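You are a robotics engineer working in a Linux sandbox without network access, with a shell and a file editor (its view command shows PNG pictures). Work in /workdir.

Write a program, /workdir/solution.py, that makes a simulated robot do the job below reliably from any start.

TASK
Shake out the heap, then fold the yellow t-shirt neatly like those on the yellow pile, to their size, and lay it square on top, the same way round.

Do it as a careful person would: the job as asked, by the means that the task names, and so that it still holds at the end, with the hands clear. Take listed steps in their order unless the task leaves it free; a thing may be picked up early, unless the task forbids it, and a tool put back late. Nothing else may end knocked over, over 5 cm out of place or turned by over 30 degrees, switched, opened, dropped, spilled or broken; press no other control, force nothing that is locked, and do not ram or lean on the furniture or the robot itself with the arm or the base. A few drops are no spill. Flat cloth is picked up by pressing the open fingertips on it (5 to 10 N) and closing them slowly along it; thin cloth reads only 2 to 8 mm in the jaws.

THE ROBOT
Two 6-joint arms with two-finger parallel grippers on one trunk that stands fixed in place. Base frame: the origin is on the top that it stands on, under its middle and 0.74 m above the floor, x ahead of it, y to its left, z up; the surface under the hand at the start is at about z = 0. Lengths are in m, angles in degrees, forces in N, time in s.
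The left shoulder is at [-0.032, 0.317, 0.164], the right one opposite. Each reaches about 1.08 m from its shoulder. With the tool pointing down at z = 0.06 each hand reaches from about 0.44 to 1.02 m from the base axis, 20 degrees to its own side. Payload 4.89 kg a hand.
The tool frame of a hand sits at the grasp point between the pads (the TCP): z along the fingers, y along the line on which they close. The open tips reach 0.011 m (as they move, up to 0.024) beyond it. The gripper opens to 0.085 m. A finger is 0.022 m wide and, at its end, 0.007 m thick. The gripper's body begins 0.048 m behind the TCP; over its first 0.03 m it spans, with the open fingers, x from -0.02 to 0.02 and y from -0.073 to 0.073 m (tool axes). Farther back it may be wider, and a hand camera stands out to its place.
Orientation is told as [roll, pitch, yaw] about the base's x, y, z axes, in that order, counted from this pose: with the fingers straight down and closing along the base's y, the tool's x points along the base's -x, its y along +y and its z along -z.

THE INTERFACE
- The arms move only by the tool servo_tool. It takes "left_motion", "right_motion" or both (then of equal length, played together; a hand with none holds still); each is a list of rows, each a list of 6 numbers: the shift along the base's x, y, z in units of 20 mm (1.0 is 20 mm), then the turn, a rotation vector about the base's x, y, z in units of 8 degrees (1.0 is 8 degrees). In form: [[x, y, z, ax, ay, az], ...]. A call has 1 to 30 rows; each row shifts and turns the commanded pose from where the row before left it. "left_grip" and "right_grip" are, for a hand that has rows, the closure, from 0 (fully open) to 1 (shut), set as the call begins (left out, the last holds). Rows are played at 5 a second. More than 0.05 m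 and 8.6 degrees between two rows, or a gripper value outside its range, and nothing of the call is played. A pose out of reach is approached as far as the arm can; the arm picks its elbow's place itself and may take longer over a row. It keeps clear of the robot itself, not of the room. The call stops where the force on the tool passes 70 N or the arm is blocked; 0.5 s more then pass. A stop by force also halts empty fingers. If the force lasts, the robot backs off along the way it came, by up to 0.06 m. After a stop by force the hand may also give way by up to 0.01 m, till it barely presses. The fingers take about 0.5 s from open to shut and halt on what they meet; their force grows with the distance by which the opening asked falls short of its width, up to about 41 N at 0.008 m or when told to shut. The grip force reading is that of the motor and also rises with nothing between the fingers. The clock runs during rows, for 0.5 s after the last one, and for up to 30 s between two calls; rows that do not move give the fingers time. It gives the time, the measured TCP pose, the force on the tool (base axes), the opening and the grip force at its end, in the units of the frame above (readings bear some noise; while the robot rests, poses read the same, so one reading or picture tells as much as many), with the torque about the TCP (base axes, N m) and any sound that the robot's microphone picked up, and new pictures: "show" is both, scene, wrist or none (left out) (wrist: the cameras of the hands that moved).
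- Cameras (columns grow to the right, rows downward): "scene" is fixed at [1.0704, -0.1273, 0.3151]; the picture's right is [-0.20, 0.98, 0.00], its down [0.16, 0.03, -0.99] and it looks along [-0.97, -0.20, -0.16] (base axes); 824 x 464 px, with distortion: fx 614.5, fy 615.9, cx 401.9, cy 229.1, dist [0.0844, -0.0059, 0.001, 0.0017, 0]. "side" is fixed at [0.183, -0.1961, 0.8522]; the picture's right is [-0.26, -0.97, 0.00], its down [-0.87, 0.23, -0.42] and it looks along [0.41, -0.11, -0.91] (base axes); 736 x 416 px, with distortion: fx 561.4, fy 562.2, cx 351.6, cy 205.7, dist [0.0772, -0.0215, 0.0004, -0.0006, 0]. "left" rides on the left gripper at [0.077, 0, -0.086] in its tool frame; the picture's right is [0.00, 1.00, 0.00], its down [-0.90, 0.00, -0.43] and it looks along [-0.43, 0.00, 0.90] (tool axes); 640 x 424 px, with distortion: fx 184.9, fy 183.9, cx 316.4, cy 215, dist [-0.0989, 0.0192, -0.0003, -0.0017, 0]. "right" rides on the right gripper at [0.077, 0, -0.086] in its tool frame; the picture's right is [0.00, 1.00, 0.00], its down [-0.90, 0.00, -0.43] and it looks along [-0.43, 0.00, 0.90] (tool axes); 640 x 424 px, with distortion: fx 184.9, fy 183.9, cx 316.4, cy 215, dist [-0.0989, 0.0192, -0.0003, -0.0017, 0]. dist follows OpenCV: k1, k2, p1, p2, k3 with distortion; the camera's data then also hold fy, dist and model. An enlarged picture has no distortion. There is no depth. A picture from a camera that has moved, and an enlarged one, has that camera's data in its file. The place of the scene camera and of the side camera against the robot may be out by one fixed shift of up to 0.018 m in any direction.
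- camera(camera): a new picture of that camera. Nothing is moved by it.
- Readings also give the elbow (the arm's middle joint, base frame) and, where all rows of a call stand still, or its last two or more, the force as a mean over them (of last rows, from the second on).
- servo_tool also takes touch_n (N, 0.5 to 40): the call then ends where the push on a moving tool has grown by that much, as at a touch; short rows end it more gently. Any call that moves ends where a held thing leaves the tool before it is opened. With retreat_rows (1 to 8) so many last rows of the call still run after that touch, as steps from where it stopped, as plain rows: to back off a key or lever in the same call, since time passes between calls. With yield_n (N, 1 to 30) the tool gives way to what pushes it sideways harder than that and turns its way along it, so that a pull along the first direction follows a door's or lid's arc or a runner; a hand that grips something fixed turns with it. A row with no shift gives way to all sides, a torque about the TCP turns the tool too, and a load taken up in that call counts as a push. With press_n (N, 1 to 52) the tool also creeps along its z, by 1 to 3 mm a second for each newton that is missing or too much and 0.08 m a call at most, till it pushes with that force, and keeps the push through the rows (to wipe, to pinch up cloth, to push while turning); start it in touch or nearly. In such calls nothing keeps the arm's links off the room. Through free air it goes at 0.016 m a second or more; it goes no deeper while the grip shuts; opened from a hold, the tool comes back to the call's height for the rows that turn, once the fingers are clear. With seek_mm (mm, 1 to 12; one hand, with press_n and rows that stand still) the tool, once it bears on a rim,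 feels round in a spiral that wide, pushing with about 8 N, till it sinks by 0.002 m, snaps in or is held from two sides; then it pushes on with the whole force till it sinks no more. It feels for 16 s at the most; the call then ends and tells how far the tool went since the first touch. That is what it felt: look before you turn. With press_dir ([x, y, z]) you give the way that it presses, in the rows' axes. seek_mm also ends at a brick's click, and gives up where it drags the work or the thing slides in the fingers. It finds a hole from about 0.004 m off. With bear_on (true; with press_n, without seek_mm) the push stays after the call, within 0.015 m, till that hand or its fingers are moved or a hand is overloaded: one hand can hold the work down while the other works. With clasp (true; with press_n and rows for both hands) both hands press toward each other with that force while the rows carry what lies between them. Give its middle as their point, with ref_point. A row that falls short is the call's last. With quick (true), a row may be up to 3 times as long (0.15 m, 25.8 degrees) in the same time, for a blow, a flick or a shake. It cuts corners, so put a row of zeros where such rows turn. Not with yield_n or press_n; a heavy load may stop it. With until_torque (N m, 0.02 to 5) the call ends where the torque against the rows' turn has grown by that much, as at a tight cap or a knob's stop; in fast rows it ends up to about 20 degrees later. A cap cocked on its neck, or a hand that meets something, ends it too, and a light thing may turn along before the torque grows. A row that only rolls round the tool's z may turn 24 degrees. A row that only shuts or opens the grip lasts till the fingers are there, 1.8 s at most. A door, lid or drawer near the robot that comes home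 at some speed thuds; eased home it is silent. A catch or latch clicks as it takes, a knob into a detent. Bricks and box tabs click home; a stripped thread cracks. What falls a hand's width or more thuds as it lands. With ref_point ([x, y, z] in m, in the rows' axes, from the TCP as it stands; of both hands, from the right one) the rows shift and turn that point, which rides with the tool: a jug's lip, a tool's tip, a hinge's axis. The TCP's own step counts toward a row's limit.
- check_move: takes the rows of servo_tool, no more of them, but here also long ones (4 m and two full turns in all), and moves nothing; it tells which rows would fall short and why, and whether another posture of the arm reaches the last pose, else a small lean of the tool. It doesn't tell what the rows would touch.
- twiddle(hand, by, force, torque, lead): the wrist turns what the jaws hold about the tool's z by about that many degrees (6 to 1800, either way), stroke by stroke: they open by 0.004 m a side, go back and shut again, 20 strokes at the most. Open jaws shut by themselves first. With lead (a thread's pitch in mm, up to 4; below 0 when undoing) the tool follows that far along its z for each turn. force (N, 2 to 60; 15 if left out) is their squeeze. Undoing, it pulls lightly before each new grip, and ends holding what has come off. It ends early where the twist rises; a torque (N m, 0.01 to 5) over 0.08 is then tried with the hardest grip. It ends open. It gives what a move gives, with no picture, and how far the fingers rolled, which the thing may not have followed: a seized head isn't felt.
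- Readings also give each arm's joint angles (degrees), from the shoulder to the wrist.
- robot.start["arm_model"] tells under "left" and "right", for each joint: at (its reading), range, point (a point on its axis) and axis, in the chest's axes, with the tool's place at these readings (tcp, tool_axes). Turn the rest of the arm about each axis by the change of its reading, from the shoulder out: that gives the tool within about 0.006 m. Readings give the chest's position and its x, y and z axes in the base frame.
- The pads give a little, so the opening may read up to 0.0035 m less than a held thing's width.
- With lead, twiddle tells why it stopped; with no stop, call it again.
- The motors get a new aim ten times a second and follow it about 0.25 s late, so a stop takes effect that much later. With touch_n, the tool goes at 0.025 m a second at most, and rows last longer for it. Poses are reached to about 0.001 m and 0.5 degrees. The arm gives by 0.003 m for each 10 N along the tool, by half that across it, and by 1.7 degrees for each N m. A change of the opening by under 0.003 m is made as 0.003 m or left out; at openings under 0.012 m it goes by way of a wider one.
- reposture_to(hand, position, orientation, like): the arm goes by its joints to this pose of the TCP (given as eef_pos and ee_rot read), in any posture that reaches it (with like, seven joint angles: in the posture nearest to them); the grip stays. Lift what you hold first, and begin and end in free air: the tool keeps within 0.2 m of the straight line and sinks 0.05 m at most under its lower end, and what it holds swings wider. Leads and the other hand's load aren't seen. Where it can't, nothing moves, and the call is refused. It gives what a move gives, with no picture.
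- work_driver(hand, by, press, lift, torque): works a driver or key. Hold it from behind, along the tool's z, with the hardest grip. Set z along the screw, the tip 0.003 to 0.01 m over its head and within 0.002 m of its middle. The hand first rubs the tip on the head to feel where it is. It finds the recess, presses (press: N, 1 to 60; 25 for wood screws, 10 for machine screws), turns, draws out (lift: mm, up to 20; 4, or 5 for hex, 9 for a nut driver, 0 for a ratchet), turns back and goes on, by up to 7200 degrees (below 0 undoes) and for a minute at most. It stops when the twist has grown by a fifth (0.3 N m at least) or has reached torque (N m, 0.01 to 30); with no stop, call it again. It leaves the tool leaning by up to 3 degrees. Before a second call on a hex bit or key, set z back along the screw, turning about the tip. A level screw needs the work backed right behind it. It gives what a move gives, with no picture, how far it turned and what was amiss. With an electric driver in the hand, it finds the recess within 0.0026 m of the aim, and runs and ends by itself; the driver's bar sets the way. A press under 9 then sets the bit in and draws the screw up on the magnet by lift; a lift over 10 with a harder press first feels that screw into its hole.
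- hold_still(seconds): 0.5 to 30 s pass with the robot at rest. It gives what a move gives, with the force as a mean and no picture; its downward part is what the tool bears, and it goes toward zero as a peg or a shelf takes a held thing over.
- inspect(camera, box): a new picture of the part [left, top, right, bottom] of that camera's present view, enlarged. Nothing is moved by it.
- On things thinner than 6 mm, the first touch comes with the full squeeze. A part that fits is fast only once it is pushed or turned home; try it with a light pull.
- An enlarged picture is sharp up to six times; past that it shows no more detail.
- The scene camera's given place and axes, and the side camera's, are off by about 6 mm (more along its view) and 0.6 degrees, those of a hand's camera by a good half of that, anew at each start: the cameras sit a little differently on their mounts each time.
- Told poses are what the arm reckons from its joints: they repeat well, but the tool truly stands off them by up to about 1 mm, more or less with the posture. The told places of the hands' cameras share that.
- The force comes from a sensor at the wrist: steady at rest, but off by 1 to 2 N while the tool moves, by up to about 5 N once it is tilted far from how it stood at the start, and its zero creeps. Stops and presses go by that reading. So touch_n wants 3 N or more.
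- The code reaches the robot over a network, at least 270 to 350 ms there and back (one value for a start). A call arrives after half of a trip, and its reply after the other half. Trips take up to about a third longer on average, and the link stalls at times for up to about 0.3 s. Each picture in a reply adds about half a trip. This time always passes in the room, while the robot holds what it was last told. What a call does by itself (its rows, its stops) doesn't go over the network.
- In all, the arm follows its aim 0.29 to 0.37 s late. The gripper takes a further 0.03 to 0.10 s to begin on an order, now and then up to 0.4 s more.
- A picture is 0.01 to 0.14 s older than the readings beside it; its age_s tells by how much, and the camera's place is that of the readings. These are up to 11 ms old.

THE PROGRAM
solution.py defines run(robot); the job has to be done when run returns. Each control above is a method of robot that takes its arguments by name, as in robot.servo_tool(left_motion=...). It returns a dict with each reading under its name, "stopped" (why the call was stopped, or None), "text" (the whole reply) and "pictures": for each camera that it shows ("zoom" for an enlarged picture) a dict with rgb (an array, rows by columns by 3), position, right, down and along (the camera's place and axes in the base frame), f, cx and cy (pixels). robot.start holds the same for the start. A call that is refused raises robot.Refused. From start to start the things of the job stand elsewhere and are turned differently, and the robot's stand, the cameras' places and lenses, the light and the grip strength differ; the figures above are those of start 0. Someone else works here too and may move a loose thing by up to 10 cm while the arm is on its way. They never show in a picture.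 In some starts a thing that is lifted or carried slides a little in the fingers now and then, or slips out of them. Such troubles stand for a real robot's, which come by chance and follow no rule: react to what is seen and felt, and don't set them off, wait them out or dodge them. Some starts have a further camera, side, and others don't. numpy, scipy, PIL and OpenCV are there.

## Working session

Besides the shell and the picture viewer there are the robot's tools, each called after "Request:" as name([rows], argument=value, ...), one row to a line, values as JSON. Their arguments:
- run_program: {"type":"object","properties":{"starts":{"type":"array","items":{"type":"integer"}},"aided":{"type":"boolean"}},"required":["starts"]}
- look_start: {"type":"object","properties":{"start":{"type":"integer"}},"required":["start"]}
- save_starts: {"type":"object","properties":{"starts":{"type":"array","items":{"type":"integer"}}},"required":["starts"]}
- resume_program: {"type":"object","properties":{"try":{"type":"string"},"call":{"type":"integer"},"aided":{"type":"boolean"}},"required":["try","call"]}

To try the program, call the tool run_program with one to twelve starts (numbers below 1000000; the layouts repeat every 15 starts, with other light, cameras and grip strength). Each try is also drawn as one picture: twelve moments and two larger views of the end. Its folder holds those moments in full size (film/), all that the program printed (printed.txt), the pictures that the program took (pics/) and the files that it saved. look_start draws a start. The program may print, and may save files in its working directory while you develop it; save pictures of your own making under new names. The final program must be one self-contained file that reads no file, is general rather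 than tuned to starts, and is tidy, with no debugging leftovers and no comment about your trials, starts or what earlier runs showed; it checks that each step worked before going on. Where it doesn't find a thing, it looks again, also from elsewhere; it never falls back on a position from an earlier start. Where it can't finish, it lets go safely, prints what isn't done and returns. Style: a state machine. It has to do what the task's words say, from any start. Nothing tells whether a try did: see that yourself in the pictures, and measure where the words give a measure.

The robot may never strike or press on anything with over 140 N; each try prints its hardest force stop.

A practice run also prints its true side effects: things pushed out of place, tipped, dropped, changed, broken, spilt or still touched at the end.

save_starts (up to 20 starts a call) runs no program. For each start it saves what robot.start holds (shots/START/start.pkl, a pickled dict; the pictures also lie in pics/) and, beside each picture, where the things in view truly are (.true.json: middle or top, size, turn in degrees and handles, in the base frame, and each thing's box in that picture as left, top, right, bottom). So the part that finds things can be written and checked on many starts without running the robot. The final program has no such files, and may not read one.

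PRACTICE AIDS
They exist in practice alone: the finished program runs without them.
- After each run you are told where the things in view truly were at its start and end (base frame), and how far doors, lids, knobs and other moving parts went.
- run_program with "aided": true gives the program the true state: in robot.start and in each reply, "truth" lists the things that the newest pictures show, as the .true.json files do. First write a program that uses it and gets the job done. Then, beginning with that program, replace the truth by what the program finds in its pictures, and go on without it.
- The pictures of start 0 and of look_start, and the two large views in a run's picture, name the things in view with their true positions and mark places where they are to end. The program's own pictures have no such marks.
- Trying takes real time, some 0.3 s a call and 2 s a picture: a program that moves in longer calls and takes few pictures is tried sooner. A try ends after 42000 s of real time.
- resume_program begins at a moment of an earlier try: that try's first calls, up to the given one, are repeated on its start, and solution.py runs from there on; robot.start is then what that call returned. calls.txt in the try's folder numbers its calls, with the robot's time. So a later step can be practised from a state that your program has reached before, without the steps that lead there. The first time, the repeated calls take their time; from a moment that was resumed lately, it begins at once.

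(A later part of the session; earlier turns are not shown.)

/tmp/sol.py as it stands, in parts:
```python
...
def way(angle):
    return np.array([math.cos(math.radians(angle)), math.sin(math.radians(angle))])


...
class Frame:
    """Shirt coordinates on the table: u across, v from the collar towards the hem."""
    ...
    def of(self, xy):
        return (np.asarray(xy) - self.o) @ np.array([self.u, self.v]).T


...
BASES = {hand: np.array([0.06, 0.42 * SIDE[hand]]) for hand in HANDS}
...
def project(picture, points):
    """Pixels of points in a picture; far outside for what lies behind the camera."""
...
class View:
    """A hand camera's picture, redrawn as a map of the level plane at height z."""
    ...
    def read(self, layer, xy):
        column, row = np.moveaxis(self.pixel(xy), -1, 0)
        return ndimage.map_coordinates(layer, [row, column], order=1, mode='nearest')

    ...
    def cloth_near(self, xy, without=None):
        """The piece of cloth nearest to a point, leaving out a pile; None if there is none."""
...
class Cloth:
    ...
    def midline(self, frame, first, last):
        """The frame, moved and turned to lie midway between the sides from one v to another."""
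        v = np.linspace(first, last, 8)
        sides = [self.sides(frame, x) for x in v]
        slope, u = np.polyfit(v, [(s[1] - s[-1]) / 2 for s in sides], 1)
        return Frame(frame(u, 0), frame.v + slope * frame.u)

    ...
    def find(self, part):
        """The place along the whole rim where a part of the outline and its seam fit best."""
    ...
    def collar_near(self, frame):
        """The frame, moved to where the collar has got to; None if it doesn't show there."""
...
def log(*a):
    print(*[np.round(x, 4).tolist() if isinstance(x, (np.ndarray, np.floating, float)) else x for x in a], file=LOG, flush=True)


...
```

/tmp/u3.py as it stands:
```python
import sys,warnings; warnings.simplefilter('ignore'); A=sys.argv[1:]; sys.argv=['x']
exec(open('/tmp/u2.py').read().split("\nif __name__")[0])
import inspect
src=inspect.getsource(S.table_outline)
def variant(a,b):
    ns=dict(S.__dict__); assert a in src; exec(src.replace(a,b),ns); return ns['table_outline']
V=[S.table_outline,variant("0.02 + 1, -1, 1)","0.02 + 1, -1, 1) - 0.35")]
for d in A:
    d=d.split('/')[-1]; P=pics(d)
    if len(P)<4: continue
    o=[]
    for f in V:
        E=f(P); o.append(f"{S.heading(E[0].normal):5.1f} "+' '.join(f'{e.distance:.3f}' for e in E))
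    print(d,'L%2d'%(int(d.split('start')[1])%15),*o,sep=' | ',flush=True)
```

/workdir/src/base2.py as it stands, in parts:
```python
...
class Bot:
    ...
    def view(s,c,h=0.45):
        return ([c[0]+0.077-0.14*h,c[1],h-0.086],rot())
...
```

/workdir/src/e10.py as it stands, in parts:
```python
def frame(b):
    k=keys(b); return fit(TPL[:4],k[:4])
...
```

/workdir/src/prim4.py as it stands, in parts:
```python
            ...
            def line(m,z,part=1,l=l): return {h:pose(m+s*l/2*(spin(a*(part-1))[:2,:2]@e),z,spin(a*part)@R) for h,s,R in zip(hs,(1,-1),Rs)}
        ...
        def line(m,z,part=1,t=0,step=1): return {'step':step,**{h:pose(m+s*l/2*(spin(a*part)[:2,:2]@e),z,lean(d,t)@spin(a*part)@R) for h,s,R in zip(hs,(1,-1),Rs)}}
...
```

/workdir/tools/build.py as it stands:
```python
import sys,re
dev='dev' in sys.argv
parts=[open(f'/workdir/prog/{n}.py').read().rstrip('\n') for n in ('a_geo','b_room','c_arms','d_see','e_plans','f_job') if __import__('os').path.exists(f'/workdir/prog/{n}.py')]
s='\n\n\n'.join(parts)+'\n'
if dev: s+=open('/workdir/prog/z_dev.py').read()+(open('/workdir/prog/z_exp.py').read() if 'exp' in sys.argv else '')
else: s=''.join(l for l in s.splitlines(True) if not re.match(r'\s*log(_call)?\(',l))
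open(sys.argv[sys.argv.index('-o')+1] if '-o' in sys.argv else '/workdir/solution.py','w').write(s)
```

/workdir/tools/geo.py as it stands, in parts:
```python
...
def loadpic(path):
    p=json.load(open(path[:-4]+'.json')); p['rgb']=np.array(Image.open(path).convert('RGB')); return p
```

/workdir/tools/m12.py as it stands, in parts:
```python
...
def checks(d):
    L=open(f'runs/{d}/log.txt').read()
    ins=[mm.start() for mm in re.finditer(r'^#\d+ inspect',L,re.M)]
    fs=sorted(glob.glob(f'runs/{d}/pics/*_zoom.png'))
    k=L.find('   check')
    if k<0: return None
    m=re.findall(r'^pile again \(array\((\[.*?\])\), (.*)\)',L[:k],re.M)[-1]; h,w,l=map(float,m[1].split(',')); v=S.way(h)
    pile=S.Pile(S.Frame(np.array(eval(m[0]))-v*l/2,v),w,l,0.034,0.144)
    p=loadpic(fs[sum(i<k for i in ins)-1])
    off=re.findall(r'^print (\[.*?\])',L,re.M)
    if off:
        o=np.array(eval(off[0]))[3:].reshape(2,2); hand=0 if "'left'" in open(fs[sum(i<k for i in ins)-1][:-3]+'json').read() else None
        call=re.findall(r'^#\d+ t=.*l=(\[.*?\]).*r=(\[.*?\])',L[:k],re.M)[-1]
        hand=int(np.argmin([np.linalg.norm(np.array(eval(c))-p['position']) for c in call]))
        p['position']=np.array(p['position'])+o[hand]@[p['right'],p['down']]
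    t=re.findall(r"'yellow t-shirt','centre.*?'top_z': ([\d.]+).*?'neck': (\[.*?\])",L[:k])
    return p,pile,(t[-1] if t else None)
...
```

```bash
cd /workdir; python - <<'E'
s=open('/tmp/u3.py').read()
s=s.replace('''V=[S.table_outline,variant("0.02 + 1, -1, 1)","0.02 + 1, -1, 1) - 0.35")]''','''V=[variant("0.02 + 1, -1, 1)","0.02 + 1, -1, 1) - 0.12"),variant("0.02 + 1, -1, 1)","0.017 + 1, -1, 1)"),variant("(blue > 0.7 * np.maximum(red, green))","(blue > 0.7 * np.maximum(red, green)) & (green < 1.22 * red)")]''')
open('/tmp/u3.py','w').write(s)
E
(python /tmp/u3.py runs/025_* runs/026_* > /tmp/o1.txt &  python /tmp/u3.py runs/027_* runs/028_* > /tmp/o2.txt; wait); cat /tmp/o1.txt /tmp/o2.txt | sort -t'|' -k2,2
```

```text
025_start150 | L 0 |  45.5 0.392 0.696 0.416 0.808 |  45.5 0.392 0.696 0.416 0.808 |  45.5 0.392 0.696 0.412 0.808
025_start165 | L 0 |  45.0 0.392 0.696 0.404 0.792 |  45.0 0.392 0.696 0.404 0.792 |  45.5 0.392 0.696 0.404 0.796
026_start180 | L 0 |  45.0 0.392 0.704 0.408 0.788 |  45.0 0.392 0.704 0.404 0.788 |  45.0 0.392 0.704 0.404 0.788
027_start195 | L 0 |  45.0 0.392 0.708 0.404 0.788 |  45.0 0.392 0.708 0.396 0.788 |  45.0 0.392 0.716 0.404 0.788
027_start210 | L 0 |  45.5 0.384 0.708 0.412 0.792 |  45.5 0.384 0.708 0.404 0.792 |  46.0 0.384 0.712 0.412 0.796
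027_start225 | L 0 |  45.5 0.388 0.680 0.400 0.800 |  45.5 0.388 0.680 0.400 0.800 |  45.5 0.392 0.684 0.404 0.800
028_start240 | L 0 |  45.0 0.388 0.696 0.404 0.788 |  45.0 0.388 0.692 0.404 0.788 |  45.0 0.388 0.696 0.404 0.788
028_start255 | L 0 |  45.5 0.392 0.704 0.400 0.792 |  45.5 0.392 0.700 0.400 0.792 |  45.5 0.392 0.704 0.400 0.792
028_start270 | L 0 |  45.5 0.392 0.708 0.404 0.792 |  45.5 0.392 0.708 0.404 0.792 |  45.5 0.392 0.708 0.404 0.792
028_start285 | L 0 |  45.5 0.400 0.696 0.400 0.804 |  45.5 0.400 0.696 0.400 0.804 |  45.5 0.400 0.696 0.416 0.804
025_start166 | L 1 |   0.5 0.744 0.480 0.000 1.016 |   0.5 0.744 0.472 0.000 1.016 |   0.5 0.744 0.480 0.000 1.024
026_start181 | L 1 |   0.0 0.744 0.488 0.040 1.024 |   0.0 0.744 0.488 0.040 1.024 |   0.0 0.744 0.488 0.032 1.024
027_start196 | L 1 |   0.0 0.744 0.496 0.040 1.000 |   0.0 0.744 0.496 0.040 1.000 |   0.0 0.744 0.496 0.032 1.000
028_start211 | L 1 |   0.0 0.736 0.488 0.040 1.008 |   0.0 0.736 0.488 0.040 1.008 |  -0.5 0.748 0.496 0.040 1.012
028_start226 | L 1 |   0.0 0.744 0.488 0.032 0.984 |   0.0 0.744 0.488 0.032 0.984 |  -0.5 0.756 0.496 0.028 0.988
025_start167 | L 2 |  -0.5 0.748 0.496 0.036 1.008 |  -0.5 0.744 0.496 0.036 1.008 |   0.0 0.744 0.488 0.016 1.008
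026_start182 | L 2 |   0.5 0.740 0.488 0.044 1.016 |   0.5 0.740 0.488 0.044 1.016 |   0.5 0.740 0.488 0.044 1.016
027_start197 | L 2 |   0.0 0.744 0.488 0.048 1.008 |   0.0 0.744 0.488 0.048 1.008 |   0.0 0.744 0.488 0.040 1.008
027_start212 | L 2 |   0.5 0.744 0.488 0.040 0.992 |   0.5 0.744 0.488 0.032 0.992 |   0.5 0.744 0.488 0.032 1.000
028_start227 | L 2 |   0.5 0.748 0.492 0.012 0.992 |   0.5 0.748 0.492 0.012 0.992 |   0.5 0.748 0.492 0.012 0.992
026_start183 | L 3 |   0.0 0.736 0.536 0.040 0.952 |   0.0 0.736 0.536 0.040 0.952 |   0.5 0.744 0.536 0.040 0.960
028_start198 | L 3 |   0.0 0.736 0.536 0.040 0.944 |   0.0 0.736 0.536 0.040 0.944 |  -0.5 0.744 0.544 0.036 0.944
027_start199 | L 4 |   0.5 0.740 0.544 0.040 0.944 |   0.5 0.740 0.544 0.040 0.944 |   0.5 0.744 0.544 0.032 0.948
025_start170 | L 5 |   0.5 0.744 0.536 0.044 0.944 |   0.5 0.744 0.536 0.044 0.944 |   0.5 0.748 0.536 0.044 0.944
026_start185 | L 5 |   0.5 0.744 0.544 -0.008 0.960 |   0.5 0.744 0.544 -0.008 0.960 |   0.5 0.748 0.544 -0.008 0.960
027_start200 | L 5 |   0.0 0.736 0.536 0.040 0.944 |   0.0 0.736 0.536 0.040 0.944 |   0.0 0.744 0.536 0.032 0.944
025_start171 | L 6 |   0.5 0.752 0.540 0.036 0.968 |   0.5 0.752 0.540 0.036 0.968 |   0.5 0.756 0.540 0.012 0.968
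026_start186 | L 6 |   0.5 0.744 0.540 0.048 0.944 |   0.5 0.740 0.540 0.048 0.944 |   0.0 0.744 0.544 0.032 0.936
025_start157 | L 7 |   0.0 0.632 0.544 0.152 0.928 |   0.0 0.632 0.544 0.152 0.928 |   0.0 0.640 0.544 0.144 0.928
025_start172 | L 7 |  -0.5 0.648 0.552 0.156 0.956 |  -0.5 0.648 0.552 0.152 0.956 |  -0.5 0.648 0.552 0.156 0.956
026_start187 | L 7 |  -0.5 0.648 0.552 0.140 0.944 |  -0.5 0.648 0.552 0.140 0.944 |  -0.5 0.648 0.552 0.136 0.948
027_start202 | L 7 |  -0.5 0.648 0.544 0.140 0.948 |  -0.5 0.648 0.544 0.140 0.948 |   0.5 0.644 0.536 -0.008 0.960
027_start217 | L 7 |  -0.5 0.648 0.552 0.148 0.940 |  -0.5 0.648 0.552 0.148 0.940 |   0.0 0.648 0.544 0.144 0.944
028_start232 | L 7 |   0.0 0.640 0.544 0.136 0.936 |   0.0 0.640 0.544 0.136 0.936 |   0.5 0.644 0.544 -0.008 0.948
028_start247 | L 7 |   0.0 0.640 0.544 0.144 0.944 |   0.0 0.640 0.544 0.144 0.944 |   0.0 0.640 0.544 0.144 0.944
026_start188 | L 8 |   0.0 0.744 0.536 0.032 0.944 |   0.0 0.744 0.536 0.032 0.944 |   0.5 0.748 0.536 -0.008 0.952
028_start203 | L 8 |   0.5 0.744 0.540 0.004 0.952 |   0.5 0.744 0.540 0.004 0.952 |   0.5 0.748 0.540 -0.004 0.952
027_start204 | L 9 |   0.5 0.744 0.532 0.004 0.948 |   0.5 0.744 0.532 0.004 0.948 |   0.5 0.748 0.536 0.004 0.952
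027_start205 | L10 |   0.5 0.740 0.544 0.008 0.952 |   0.5 0.740 0.544 0.008 0.952 |   0.5 0.740 0.544 0.008 0.952
025_start176 | L11 |   0.0 0.744 0.544 0.040 0.944 |   0.0 0.744 0.544 0.040 0.944 |   0.0 0.744 0.544 0.040 0.944
026_start191 | L11 |   0.5 0.744 0.544 0.004 0.952 |   0.5 0.744 0.544 0.004 0.952 |   0.5 0.748 0.544 0.004 0.952
026_start192 | L12 |   0.5 0.744 0.536 0.044 0.944 |   0.5 0.740 0.536 0.044 0.944 |   0.5 0.748 0.536 0.040 0.944
025_start178 | L13 |  -0.5 0.744 0.548 0.048 0.952 |  -0.5 0.744 0.548 0.048 0.952 |  -0.5 0.748 0.548 0.044 0.952
026_start193 | L13 |   0.5 0.744 0.544 -0.016 0.960 |   0.5 0.744 0.544 -0.016 0.960 |   0.5 0.748 0.544 -0.008 0.968
028_start208 | L13 |   0.0 0.744 0.536 0.040 0.952 |   0.5 0.744 0.536 0.044 0.960 |   0.5 0.748 0.536 0.044 0.960
026_start194 | L14 |   0.5 0.744 0.544 0.008 0.944 |   0.5 0.744 0.544 0.008 0.944 |   0.5 0.744 0.544 0.008 0.944
```

```bash
cd /workdir; for r in runs/026_* runs/027_* runs/028_*; do s=${r##*start}; if grep -q FOLD_HALF $r/log.txt; then echo "$s L$((s%15)) strip $(grep -v TRUTH $r/log.txt | grep -B2 -m1 '== FOLD_HALF' | grep '   sides' | awk '{print $2}') $(grep -m1 '   packet' $r/log.txt | cut -c1-18) half-w $(grep -v TRUTH $r/log.txt | sed -n '/== FOLD_HALF/,/== STACK/p' | grep -m1 'w=0.00.*w=0.00' | grep -o 'w=[0-9.]*' | tr '\n' ' ') stack-w $(grep -v TRUTH $r/log.txt | sed -n '/   packet/,/== CHECK/p' | grep -m2 'w=0.0[01].*w=0.0[01]' | tail -1 | grep -o 'w=[0-9.]*' | tr '\n' ' ') $(grep -m1 '   check' $r/log.txt | cut -c1-75)"; fi; done
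```

```text
181 L1 strip 0.4353    packet 0.2477 [ half-w w=0.0045 w=0.0029  stack-w w=0.0083 w=0.009     check [-0.0139, -0.0144, 0.0135, -0.0033] -0.0288 0.1306 0.1483 0.8741 0
182 L2 strip 0.441    packet 0.2443 [ half-w w=0.0036 w=0.0036  stack-w w=0.0069 w=0.0075     check [-0.0124, -0.0217, 0.0017, -0.0051] 0.0051 0.1084 0.1485 0.9122 1.
183 L3 strip 0.4323    packet 0.247 [0 half-w w=0.0035 w=0.004  stack-w w=0.0073 w=0.0095     check [-0.0034, -0.019, 0.0031, 0.0005] 0.0005 0.1198 0.1445 0.9087 1.13
185 L5 strip 0.4403    packet 0.2447 [ half-w w=0.0036 w=0.0036  stack-w w=0.0092 w=0.0084     check [-0.0053, -0.0177, -0.0009, -0.0029] -0.0025 0.1325 0.1468 0.8739 
186 L6 strip 0.435    packet 0.237 [0 half-w w=0.0048 w=0.0024  stack-w w=0.0064 w=0.0072     check [-0.0146, -0.0133, 0.0073, -0.0022] -0.0082 0.1267 0.1433 0.9163 1
187 L7 strip 0.4403    packet 0.2477 [ half-w w=0.0035 w=0.004  stack-w w=0.0091 w=0.0077     check [-0.0149, -0.0094, 0.0013, -0.003] -0.002 0.126 0.1448 0.9126 1.13
188 L8 strip 0.4373    packet 0.2423 [ half-w w=0.0032 w=0.0048  stack-w w=0.0085 w=0.0076     check [-0.0058, -0.0156, 0.0033, -0.0019] -0.0068 0.1191 0.1438 0.9017 1
191 L11 strip 0.4393    packet 0.2423 [ half-w w=0.0044 w=0.0044  stack-w w=0.0088 w=0.008     check [-0.0017, -0.0113, 0.0074, -0.0021] 0.0071 0.1329 0.1436 0.9251 1.
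192 L12 strip 0.437    packet 0.2367 [ half-w w=0.0042 w=0.003  stack-w w=0.0076 w=0.0084     check [-0.0093, -0.0064, 0.005, -0.0006] 0.008 0.1377 0.1432 0.9155 1.16
193 L13 strip 0.443    packet 0.2443 [ half-w w=0.0045 w=0.0035  stack-w w=0.0105 w=0.0092     check [-0.0043, -0.0132, 0.0062, -0.0024] 0.0077 0.1146 0.1464 0.9261 1.
194 L14 strip 0.4373    packet 0.234 [0 half-w w=0.0044 w=0.0041  stack-w w=0.0071 w=0.008     check [-0.004, -0.014, 0.002, -0.002] -0.009 0.1254 0.141 0.9132 1.1533
196 L1 strip 0.4487    packet 0.2497 [ half-w w=0.0049 w=0.0017  stack-w w=0.0029 w=0.0041  
197 L2 strip 0.4393    packet 0.2477 [ half-w w=0.0041 w=0.0041  stack-w w=0.0071 w=0.0076     check [-0.0071, 0.0066, 0.0039, -0.0012] -0.0017 0.1477 0.1466 0.9212 1.
199 L4 strip 0.4377    packet 0.242 [0 half-w w=0.0039 w=0.0039  stack-w w=0.0062 w=0.0074     check [-0.005, 0.009, 0.009, 0.007] 0.0014 0.1427 0.142 0.9165 1.1167
200 L5 strip 0.4393    packet 0.245 [0 half-w w=0.0032 w=0.0036  stack-w w=0.0084 w=0.008     check [-0.0153, 0.0011, -0.0028, 0.0038] -0.0033 0.137 0.144 0.9052 1.15
202 L7 strip 0.445    packet 0.2387 [ half-w w=0.0036 w=0.0032  stack-w w=0.0072 w=0.0088     check [-0.0142, -0.0127, -0.0029, -0.0028] -0.0047 0.1375 0.1459 0.8721 
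204 L9 strip 0.4397    packet 0.2433 [ half-w w=0.0037 w=0.0037  stack-w w=0.007 w=0.0092     check [-0.0077, 0.0078, -0.0024, 0.0157] 0.001 0.146 0.144 0.9458 1.1683
205 L10 strip 0.439    packet 0.24 [0. half-w w=0.006 w=0.0068  stack-w w=0.0076 w=0.0072     check [-0.0029, 0.0054, 0.0082, 0.0067] 0.0117 0.1384 0.1455 0.9359 1.14
212 L2 strip 0.4367    packet 0.245 [0 half-w w=0.0048 w=0.0032  stack-w w=0.0088 w=0.0084     check [-0.0025, 0.006, 0.001, 0.0021] -0.0001 0.1433 0.144 0.9213 0.94
217 L7 strip 0.4363    packet 0.2457 [ half-w w=0.0043 w=0.0036  stack-w w=0.0085 w=0.0095     check [-0.0093, -0.001, 0.009, -0.0027] -0.0067 0.1315 0.1424 0.8953 1.0
198 L3 strip 0.4327    packet 0.243 [0 half-w w=0.004 w=0.0047  stack-w w=0.0077 w=0.0077     check [-0.007, 0.0092, 0.0088, 0.0107] -0.0043 0.1428 0.1443 0.9357 1.10
203 L8 strip 0.4397    packet 0.2503 [ half-w w=0.0041 w=0.0027  stack-w w=0.0084 w=0.0076     check [-0.0044, 0.0113, 0.0045, 0.0122] 0.0056 0.1475 0.1461 0.9435 1.16
208 L13 strip 0.4393    packet 0.2497 [ half-w w=0.0043 w=0.0028  stack-w w=0.0096 w=0.0087     check [-0.004, -0.006, 0.0031, 0.0063] 0.0119 0.1243 0.1463 0.9045 1.14
211 L1 strip 0.442    packet 0.245 [0 half-w w=0.0041 w=0.0033  stack-w w=0.0096 w=0.0089     check [-0.0113, -0.0057, 0.0056, -0.0039] 0.0045 0.1296 0.1459 0.9214 1.
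226 L1 strip 0.4373    packet 0.245 [0 half-w w=0.0048 w=0.0048  stack-w w=0.0092 w=0.0088     check [-0.0056, -0.0051, 0.0025, -0.0031] 0.0055 0.1287 0.145 0.9105 1.0
227 L2 strip 0.4387    packet 0.2427 [ half-w w=0.0039 w=0.0045  stack-w w=0.0084 w=0.0076     check [-0.0117, -0.0082, 0.0095, -0.0047] -0.0047 0.1323 0.1452 0.8932 1
232 L7 strip 0.4297    packet 0.2383 [ half-w w=0.0053 w=0.0035  stack-w w=0.0077 w=0.008     check [-0.0092, -0.0016, 0.0012, -0.0032] -0.0032 0.1383 0.1412 0.9192 1
247 L7 strip 0.4383    packet 0.2437 [ half-w w=0.0044 w=0.0032  stack-w w=0.006 w=0.008     check [-0.013, -0.0018, 0.0078, -0.0029] -0.009 0.1296 0.1446 0.8882 0.9
255 L0 strip 0.4107    packet 0.2313 [ half-w w=0.0044 w=0.0036  stack-w w=0.0068 w=0.0032     check [0.0027, 0.0029, 0.0477, 0.032] -0.005 0.1451 0.1473 0.7368 1.0183
270 L0 strip 0.4363    packet 0.2403 [ half-w w=0.0025 w=0.0031  stack-w w=0.0053 w=0.0067     check [-0.006, -0.0036, 0.0139, 0.0106] -0.0148 0.1408 0.1508 0.8853 1.0
```

```bash
cd /workdir; for r in runs/026_* runs/027_* runs/028_*; do s=${r##*start}; if grep -q FOLD_HALF $r/log.txt; then echo "$s L$((s%15)) $(grep -v TRUTH $r/log.txt | grep -B40 -m1 '== FOLD_SIDES' | grep '^see' | tail -1)"; fi; done; cat /tmp/ed.py; cat /tmp/d4.py
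```

```text
181 L1 see 0.0018 0.0019 -0.0014 0.4451 0.321 0.0 0.8394 0.5762
182 L2 see 0.0017 0.0017 -0.0056 0.4437 0.321 0.0 3.3371 2.8961
183 L3 see 0.0015 0.0022 -0.0054 0.4308 0.311 0.0 4.3054 3.1379
185 L5 see 0.0014 0.0019 -0.0034 0.445 0.32 0.0 2.02 1.4778
186 L6 see 0.0015 0.0022 -0.0147 0.4366 0.308 0.0 14.2398 13.5964
187 L7 see 0.0023 0.0012 -0.0053 0.4373 0.316 0.0 -2.7024 -3.1418
188 L8 see 0.0024 0.0015 -0.0036 0.4354 0.306 0.0 3.4875 2.0103
191 L11 see 0.0011 0.0023 -0.0085 0.4426 0.315 0.0 5.1724 5.5967
192 L12 see 0.002 0.0015 -0.0015 0.4361 0.307 0.0 -1.9194 -2.0491
193 L13 see 0.0019 0.0013 -0.0058 0.4405 0.315 0.0 -4.2311 -5.2026
194 L14 see 0.0021 0.0024 -0.0055 0.4317 0.307 0.0 0.9814 0.6464
196 L1 see 0.0013 0.0014 -0.0004 0.4427 0.317 0.0 2.479 2.4613
197 L2 see 0.0017 0.0012 -0.011 0.4433 0.322 0.0 4.577 3.2322
199 L4 see 0.0018 0.0025 -0.0129 0.4371 0.309 0.0 -0.211 -1.1053
200 L5 see 0.001 0.0016 0.003 0.4372 0.311 0.0 -7.0959 -5.9575
202 L7 see 0.0021 0.001 0.0013 0.4306 0.307 0.0 -2.8674 -2.2689
204 L9 see 0.0018 0.0016 -0.0043 0.4373 0.312 0.0 -2.629 -2.9692
205 L10 see 0.0018 0.0026 -0.0111 0.4365 0.311 0.0 2.4824 2.4106
212 L2 see 0.0014 0.0017 -0.0078 0.4429 0.317 0.0 -5.8806 -6.3681
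217 L7 see 0.0014 0.0019 0.0016 0.4483 0.319 0.0 -3.9836 -3.6753
198 L3 see 0.0015 0.0018 -0.0076 0.4322 0.309 0.0 1.9668 1.9825
203 L8 see 0.0014 0.0017 0.0059 0.437 0.313 0.0 1.3003 1.9335
208 L13 see 0.0015 0.0013 -0.0038 0.4415 0.314 0.0 4.7392 4.4703
211 L1 see 0.0017 0.0012 -0.0099 0.4401 0.311 0.0 2.0758 0.3375
226 L1 see 0.002 0.0015 -0.0005 0.4364 0.311 0.0 0.6128 1.0648
227 L2 see 0.0022 0.0016 -0.0009 0.4387 0.309 0.0 -6.6619 -6.3352
232 L7 see 0.0016 0.0018 0.0081 0.4387 0.314 0.0 -3.225 -3.146
247 L7 see 0.0012 0.0012 0.0012 0.4347 0.312 0.0 -1.9683 -1.758
255 L0 see 0.0023 0.0049 0.0093 0.4143 0.297 0.0 -168.3186 -166.8657
270 L0 see 0.0022 0.0025 -0.0041 0.4369 0.314 0.0 -168.9002 -170.9552
def sub(p,*pairs):
    p='/workdir/prog/'+p+'.py'; s=open(p).read()
    for a,b in pairs:
        assert s.count(a)==1,(p,a,s.count(a))
        s=s.replace(a,b)
    open(p,'w').write(s)
def between(p,a,b,new):
    p='/workdir/prog/'+p+'.py'; s=open(p).read(); i=s.index(a); j=s.index(b,i)
    open(p,'w').write(s[:i]+new+s[j:])
import sys,glob,os,time,re; sys.path.insert(0,'/workdir/tools'); os.chdir('/tmp')
from dry import *
from geo import loadpic
os.system('python /workdir/tools/build.py dev -o /tmp/sol.py'); sys.path.insert(0,'/tmp')
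import sol as S
R='/workdir/runs/'
class D(Dry):
    class Refused(Exception): pass
    def inspect(s,**k):
        o=s.o(); o['pictures']={'zoom':loadpic(s.pics.pop(0))}; return o
d='026_start186'
a=sorted(glob.glob(R+f'{d}/pics/*_zoom.png'))
r=D([0.42,0.301,0.279],[0.444,-0.2,0.354],[[]]); r.pics=[a[-1]]; r.start=r.o()
j=S.Job(r); L=open(R+d+'/log.txt').read()
j.room.edges=[S.Edge(S.way(a),x,w) for a,x,w in eval(re.search(r'^edges (.*)',L,re.M)[1])]
m=re.search(r'^pile (\[.*?\]) (.*)',L,re.M); h,w,l,z=map(float,m[2].split()); v=S.way(h)
j.room.pile=S.Pile(S.Frame(np.array(eval(m[1]))-v*l/2,v),w,l,z,0.145)
print(j.check())
```

```bash
cd /workdir; ls runs/028_start227/film; python -c "
from PIL import Image
import glob
for f in sorted(glob.glob('runs/028_start227/film/*'))[-3:]: print(f,Image.open(f).size)
print(Image.open('runs/028_start227/film.png').size)"
```

```text
00_0s.png
01_18s.png
02_37s.png
03_68s.png
04_81s.png
05_94s.png
06_119s.png
07_135s.png
08_154s.png
09_174s.png
10_216s.png
11_236s.png
runs/028_start227/film/09_174s.png (640, 400)
runs/028_start227/film/10_216s.png (640, 400)
runs/028_start227/film/11_236s.png (640, 400)
(1280, 1000)
```

View /workdir/runs/028_start227/film.png

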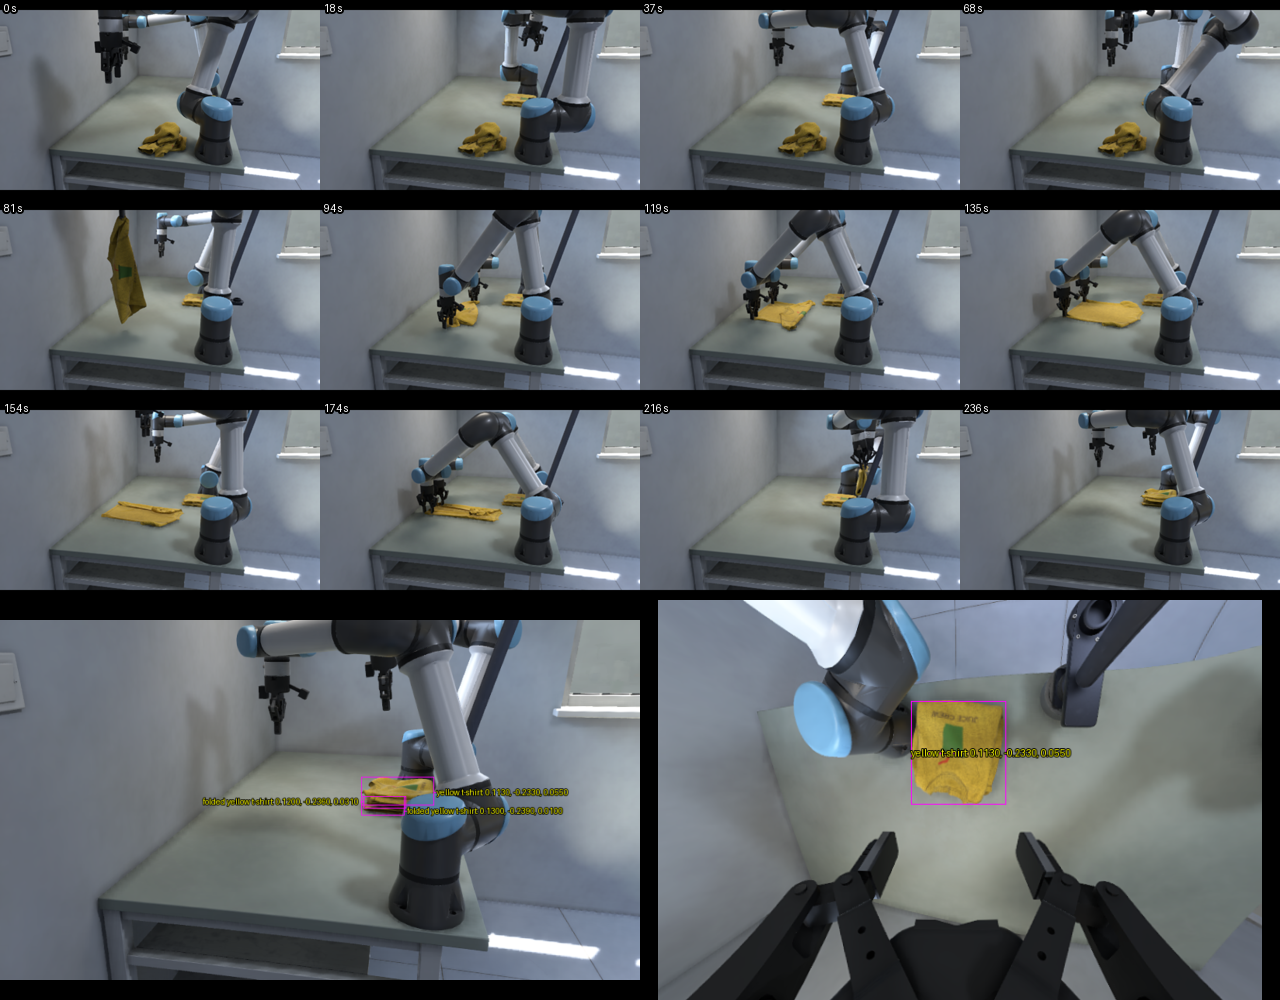

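```bash
cd /workdir; cat > /tmp/u4.py <<'E'
import sys; A=sys.argv[1:]; sys.argv=['x']
exec(open('tools/m12.py').read().split("\nif __name__")[0])
from scipy import ndimage
for d in A:
    d=d.split('/')[-1]; c=checks(d)
    if not c: continue
    p,pile,t=c
    cloth=S.View(p,pile.middle,0.06,0.3).cloth_near(pile.middle)
    gap=min(S.norm(cloth.outline-b,axis=1).min() for b in S.BASES.values())
    shade=cloth.view.rgb[...,:2].sum(-1)
    rel=shade/ndimage.grey_closing(shade,size=9)
    pu,pv=pile.frame.of(cloth.print.mean(0))
    u=np.linspace(-0.06,0.06,61)
    prof=[(cloth.view.read(rel,pile.frame(u,v+0*u))<0.72).mean() for v in pv+np.arange(0.04,0.1,0.003)]
    print(d[:3],d[9:],'L%2d'%(int(d[9:])%15),f'gap {gap:.3f} mast {S.norm(cloth.outline,axis=1).min():.3f} pv {pv:.3f} L {pile.length:.3f}',' '.join(('%2d'%(x*99) if x else ' .')+('|' if pv+0.04+0.003*i<=0.2<pv+0.043+0.003*i else ' ') for i,x in enumerate(prof)))
E
python /tmp/u4.py runs/026_* runs/027_* runs/028_*
```

```text
026 181 L 1 gap 0.118 mast 0.145 pv 0.131 L 0.222  .   .   4   .   .   .   .   .   .   3| 21   .   .   .   .   .   .   .   .   . 
026 182 L 2 gap 0.093 mast 0.143 pv 0.108 L 0.221  .   .   .   .   3   .   .   .   .   .   .   .   .   .   .   .  29  27|  .   . 
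026 183 L 3 gap 0.148 mast 0.092 pv 0.121 L 0.217  .   .   .   .   .   .   .   .   .   .   .   .   .   .|  .   .   .   .   .   . 
026 185 L 5 gap 0.140 mast 0.100 pv 0.133 L 0.220  .   .   .   .   .   .   .   .   .   .|  .   .   .   .   .   .   .   .   .   . 
026 186 L 6 gap 0.119 mast 0.135 pv 0.127 L 0.215  .   1   3   .   .   .   .   .   .   .   .|  .   .   .   .   .   .   .   .   . 
026 187 L 7 gap 0.137 mast 0.083 pv 0.127 L 0.218  .   .   .   .   .   .   .   .   .   .   .   .|  .   .   .   .   .   .   .   . 
026 188 L 8 gap 0.137 mast 0.119 pv 0.120 L 0.217  .   .   .   1   .   .   .   .   .   .   .   .  16   .|  .   .   .   .   .  14 
026 191 L11 gap 0.137 mast 0.108 pv 0.133 L 0.216  .   .   1   .   .   .   .   .   .|  .   .   .   .   .   .   .   .   .   .   . 
026 192 L12 gap 0.140 mast 0.106 pv 0.139 L 0.215  .   .   .   .   .   .   .   .|  .   .   .   .   .   8   .   .   .   .   .   . 
026 193 L13 gap 0.154 mast 0.110 pv 0.115 L 0.219  .   6   6   3   .   .   .   .   .   .   .   .   .   .   3|  .   .   .   .   . 
026 194 L14 gap 0.155 mast 0.109 pv 0.126 L 0.212  .   .   .   .   .   .   .   .   .   .   .   .|  .   .   .   .   1   .   .   . 
027 197 L 2 gap 0.092 mast 0.141 pv 0.148 L 0.220  .   .   8   3   .|  .   .   .   .   .   .   .   .   .   .   .   .   .   .   . 
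027 199 L 4 gap 0.134 mast 0.120 pv 0.143 L 0.214  .   .   .   .   .   .|  .   .   .   .   .   .   .   .   .   .   .   .   .   . 
027 200 L 5 gap 0.134 mast 0.106 pv 0.137 L 0.217  .   .   1   3   .   .   .   .|  .   .   .   .   .   .   .   3  11   .   .   . 
027 202 L 7 gap 0.140 mast 0.084 pv 0.138 L 0.219  .   .   .   .   1   .   .   .|  .   .   .   .   .   .   .   .   .   .   .   . 
027 204 L 9 gap 0.136 mast 0.115 pv 0.146 L 0.216  .   .   .   .   .|  .   .   .   .   .   .   .   .   .   1   .   .   .   .   . 
027 205 L10 gap 0.155 mast 0.091 pv 0.138 L 0.218  .   .   1   .   .   .   .   .|  .   .   .   .   .   .   .   .   .   .   .   . 
027 212 L 2 gap 0.097 mast 0.146 pv 0.144 L 0.215  .   .   .   .   .   .|  .   .   .   .   .   .   .   .   .   .   .   .   .   . 
027 217 L 7 gap 0.142 mast 0.083 pv 0.131 L 0.213  .   1   3   .   .   .   .   .   .   .|  .   .   .   .   .   .   .   .   .   . 
028 198 L 3 gap 0.145 mast 0.093 pv 0.143 L 0.217  .   1   3   .   .   .|  .   .   .   .   .   .   .   .   3   6   .   .   .   . 
028 203 L 8 gap 0.136 mast 0.106 pv 0.147 L 0.219  .   .   .   4   .|  .   .   .   .   .   .   .   .   .   .   .   .   .   .   . 
028 208 L13 gap 0.152 mast 0.096 pv 0.124 L 0.220  .   .   3   .   .   .   .   .   .   .   .   .|  .   .   .   .   .   .   1   . 
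028 211 L 1 gap 0.116 mast 0.137 pv 0.129 L 0.218  .   .   .   .   .   .   .   .   .   .   .|  .   .   .   .   .   .   .   .   . 
028 226 L 1 gap 0.127 mast 0.141 pv 0.129 L 0.216  .   .   .   .   .   .   .   .   .   .   .|  .   .   .   .  16   1   .   .   . 
028 227 L 2 gap 0.092 mast 0.136 pv 0.132 L 0.217  .   .   .   3   1   .   .   .   .   .|  .   .   .   .   .   .   .   .   .   . 
028 232 L 7 gap 0.141 mast 0.077 pv 0.138 L 0.212  .   .   .   .   .   .   .   .|  .   .   .  17   .   .   .   .   .   .   .   . 
028 247 L 7 gap 0.137 mast 0.083 pv 0.130 L 0.218  .   3   .   .   .   1   6  11  25  38   .|  .   .   .   .  16  17   .   .   . 
028 255 L 0 gap 0.246 mast 0.104 pv 0.145 L 0.216  8   8   4   .   .   .|  .   .   .   .   .   .   .   .   .   .   .   .   .   . 
028 270 L 0 gap 0.242 mast 0.097 pv 0.141 L 0.222  .   .   .   .   .   .   .|  .   .   .   .   .   .   .   .   .   .   .   .   . /tmp/u4.py:11: RuntimeWarning: invalid value encountered in divide
  rel=shade/ndimage.grey_closing(shade,size=9)
```

```bash
cd /workdir; cat > /tmp/u5.py <<'E'
import sys; A=sys.argv[1:]; sys.argv=['x']
exec(open('tools/m12.py').read().split("\nif __name__")[0])
ims=[]
for d in A[1:]:
    L=open(f'runs/{d}/log.txt').read()
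    ins=[mm.start() for mm in re.finditer(r'^#\d+ inspect',L,re.M)]; fs=sorted(glob.glob(f'runs/{d}/pics/*_zoom.png'))
    k=L.find('   packet')
    if k<0: continue
    p=loadpic(fs[sum(i<k for i in ins)-1])
    m=re.search(r'^chosen (\[.*?\]) (.*)',L,re.M); site=S.Frame(eval(m[1]),S.way(float(m[2])))
    c=S.View(p,site(0,0.12),0.012).cloth_near(site(0,0.12)); f=c.collar_near(site) or site; f=c.midline(f,0.05,0.2)
    res=0.0007; u,v=np.meshgrid(np.arange(0.125,-0.125,-res),np.arange(-0.02,0.27,res)); xy=f(u,v)
    im=cv2.remap(p['rgb'],S.project(p,np.dstack([xy,0*u+0.012])),None,cv2.INTER_LINEAR)
    for x in np.arange(0,0.26,0.02):
        r=int((x+0.02)/res); cv2.line(im,(0,r),(25,r),(0,0,255)); cv2.line(im,(im.shape[1]-25,r),(im.shape[1],r),(0,0,255)); cv2.putText(im,'%d'%round(x*100),(0,r),0,.35,(255,0,0))
    cv2.putText(im,d[9:],(150,12),0,.45,(255,0,0)); ims.append(im)
while len(ims)%4: ims.append(0*ims[0])
Image.fromarray(np.vstack([np.hstack(ims[i:i+4]) for i in range(0,len(ims),4)])).save(A[0])
E
python /tmp/u5.py view/pk.png 028_start270 028_start255 028_start247 028_start227 028_start203 028_start232 028_start211 027_start199
```

```text
(no output)
```

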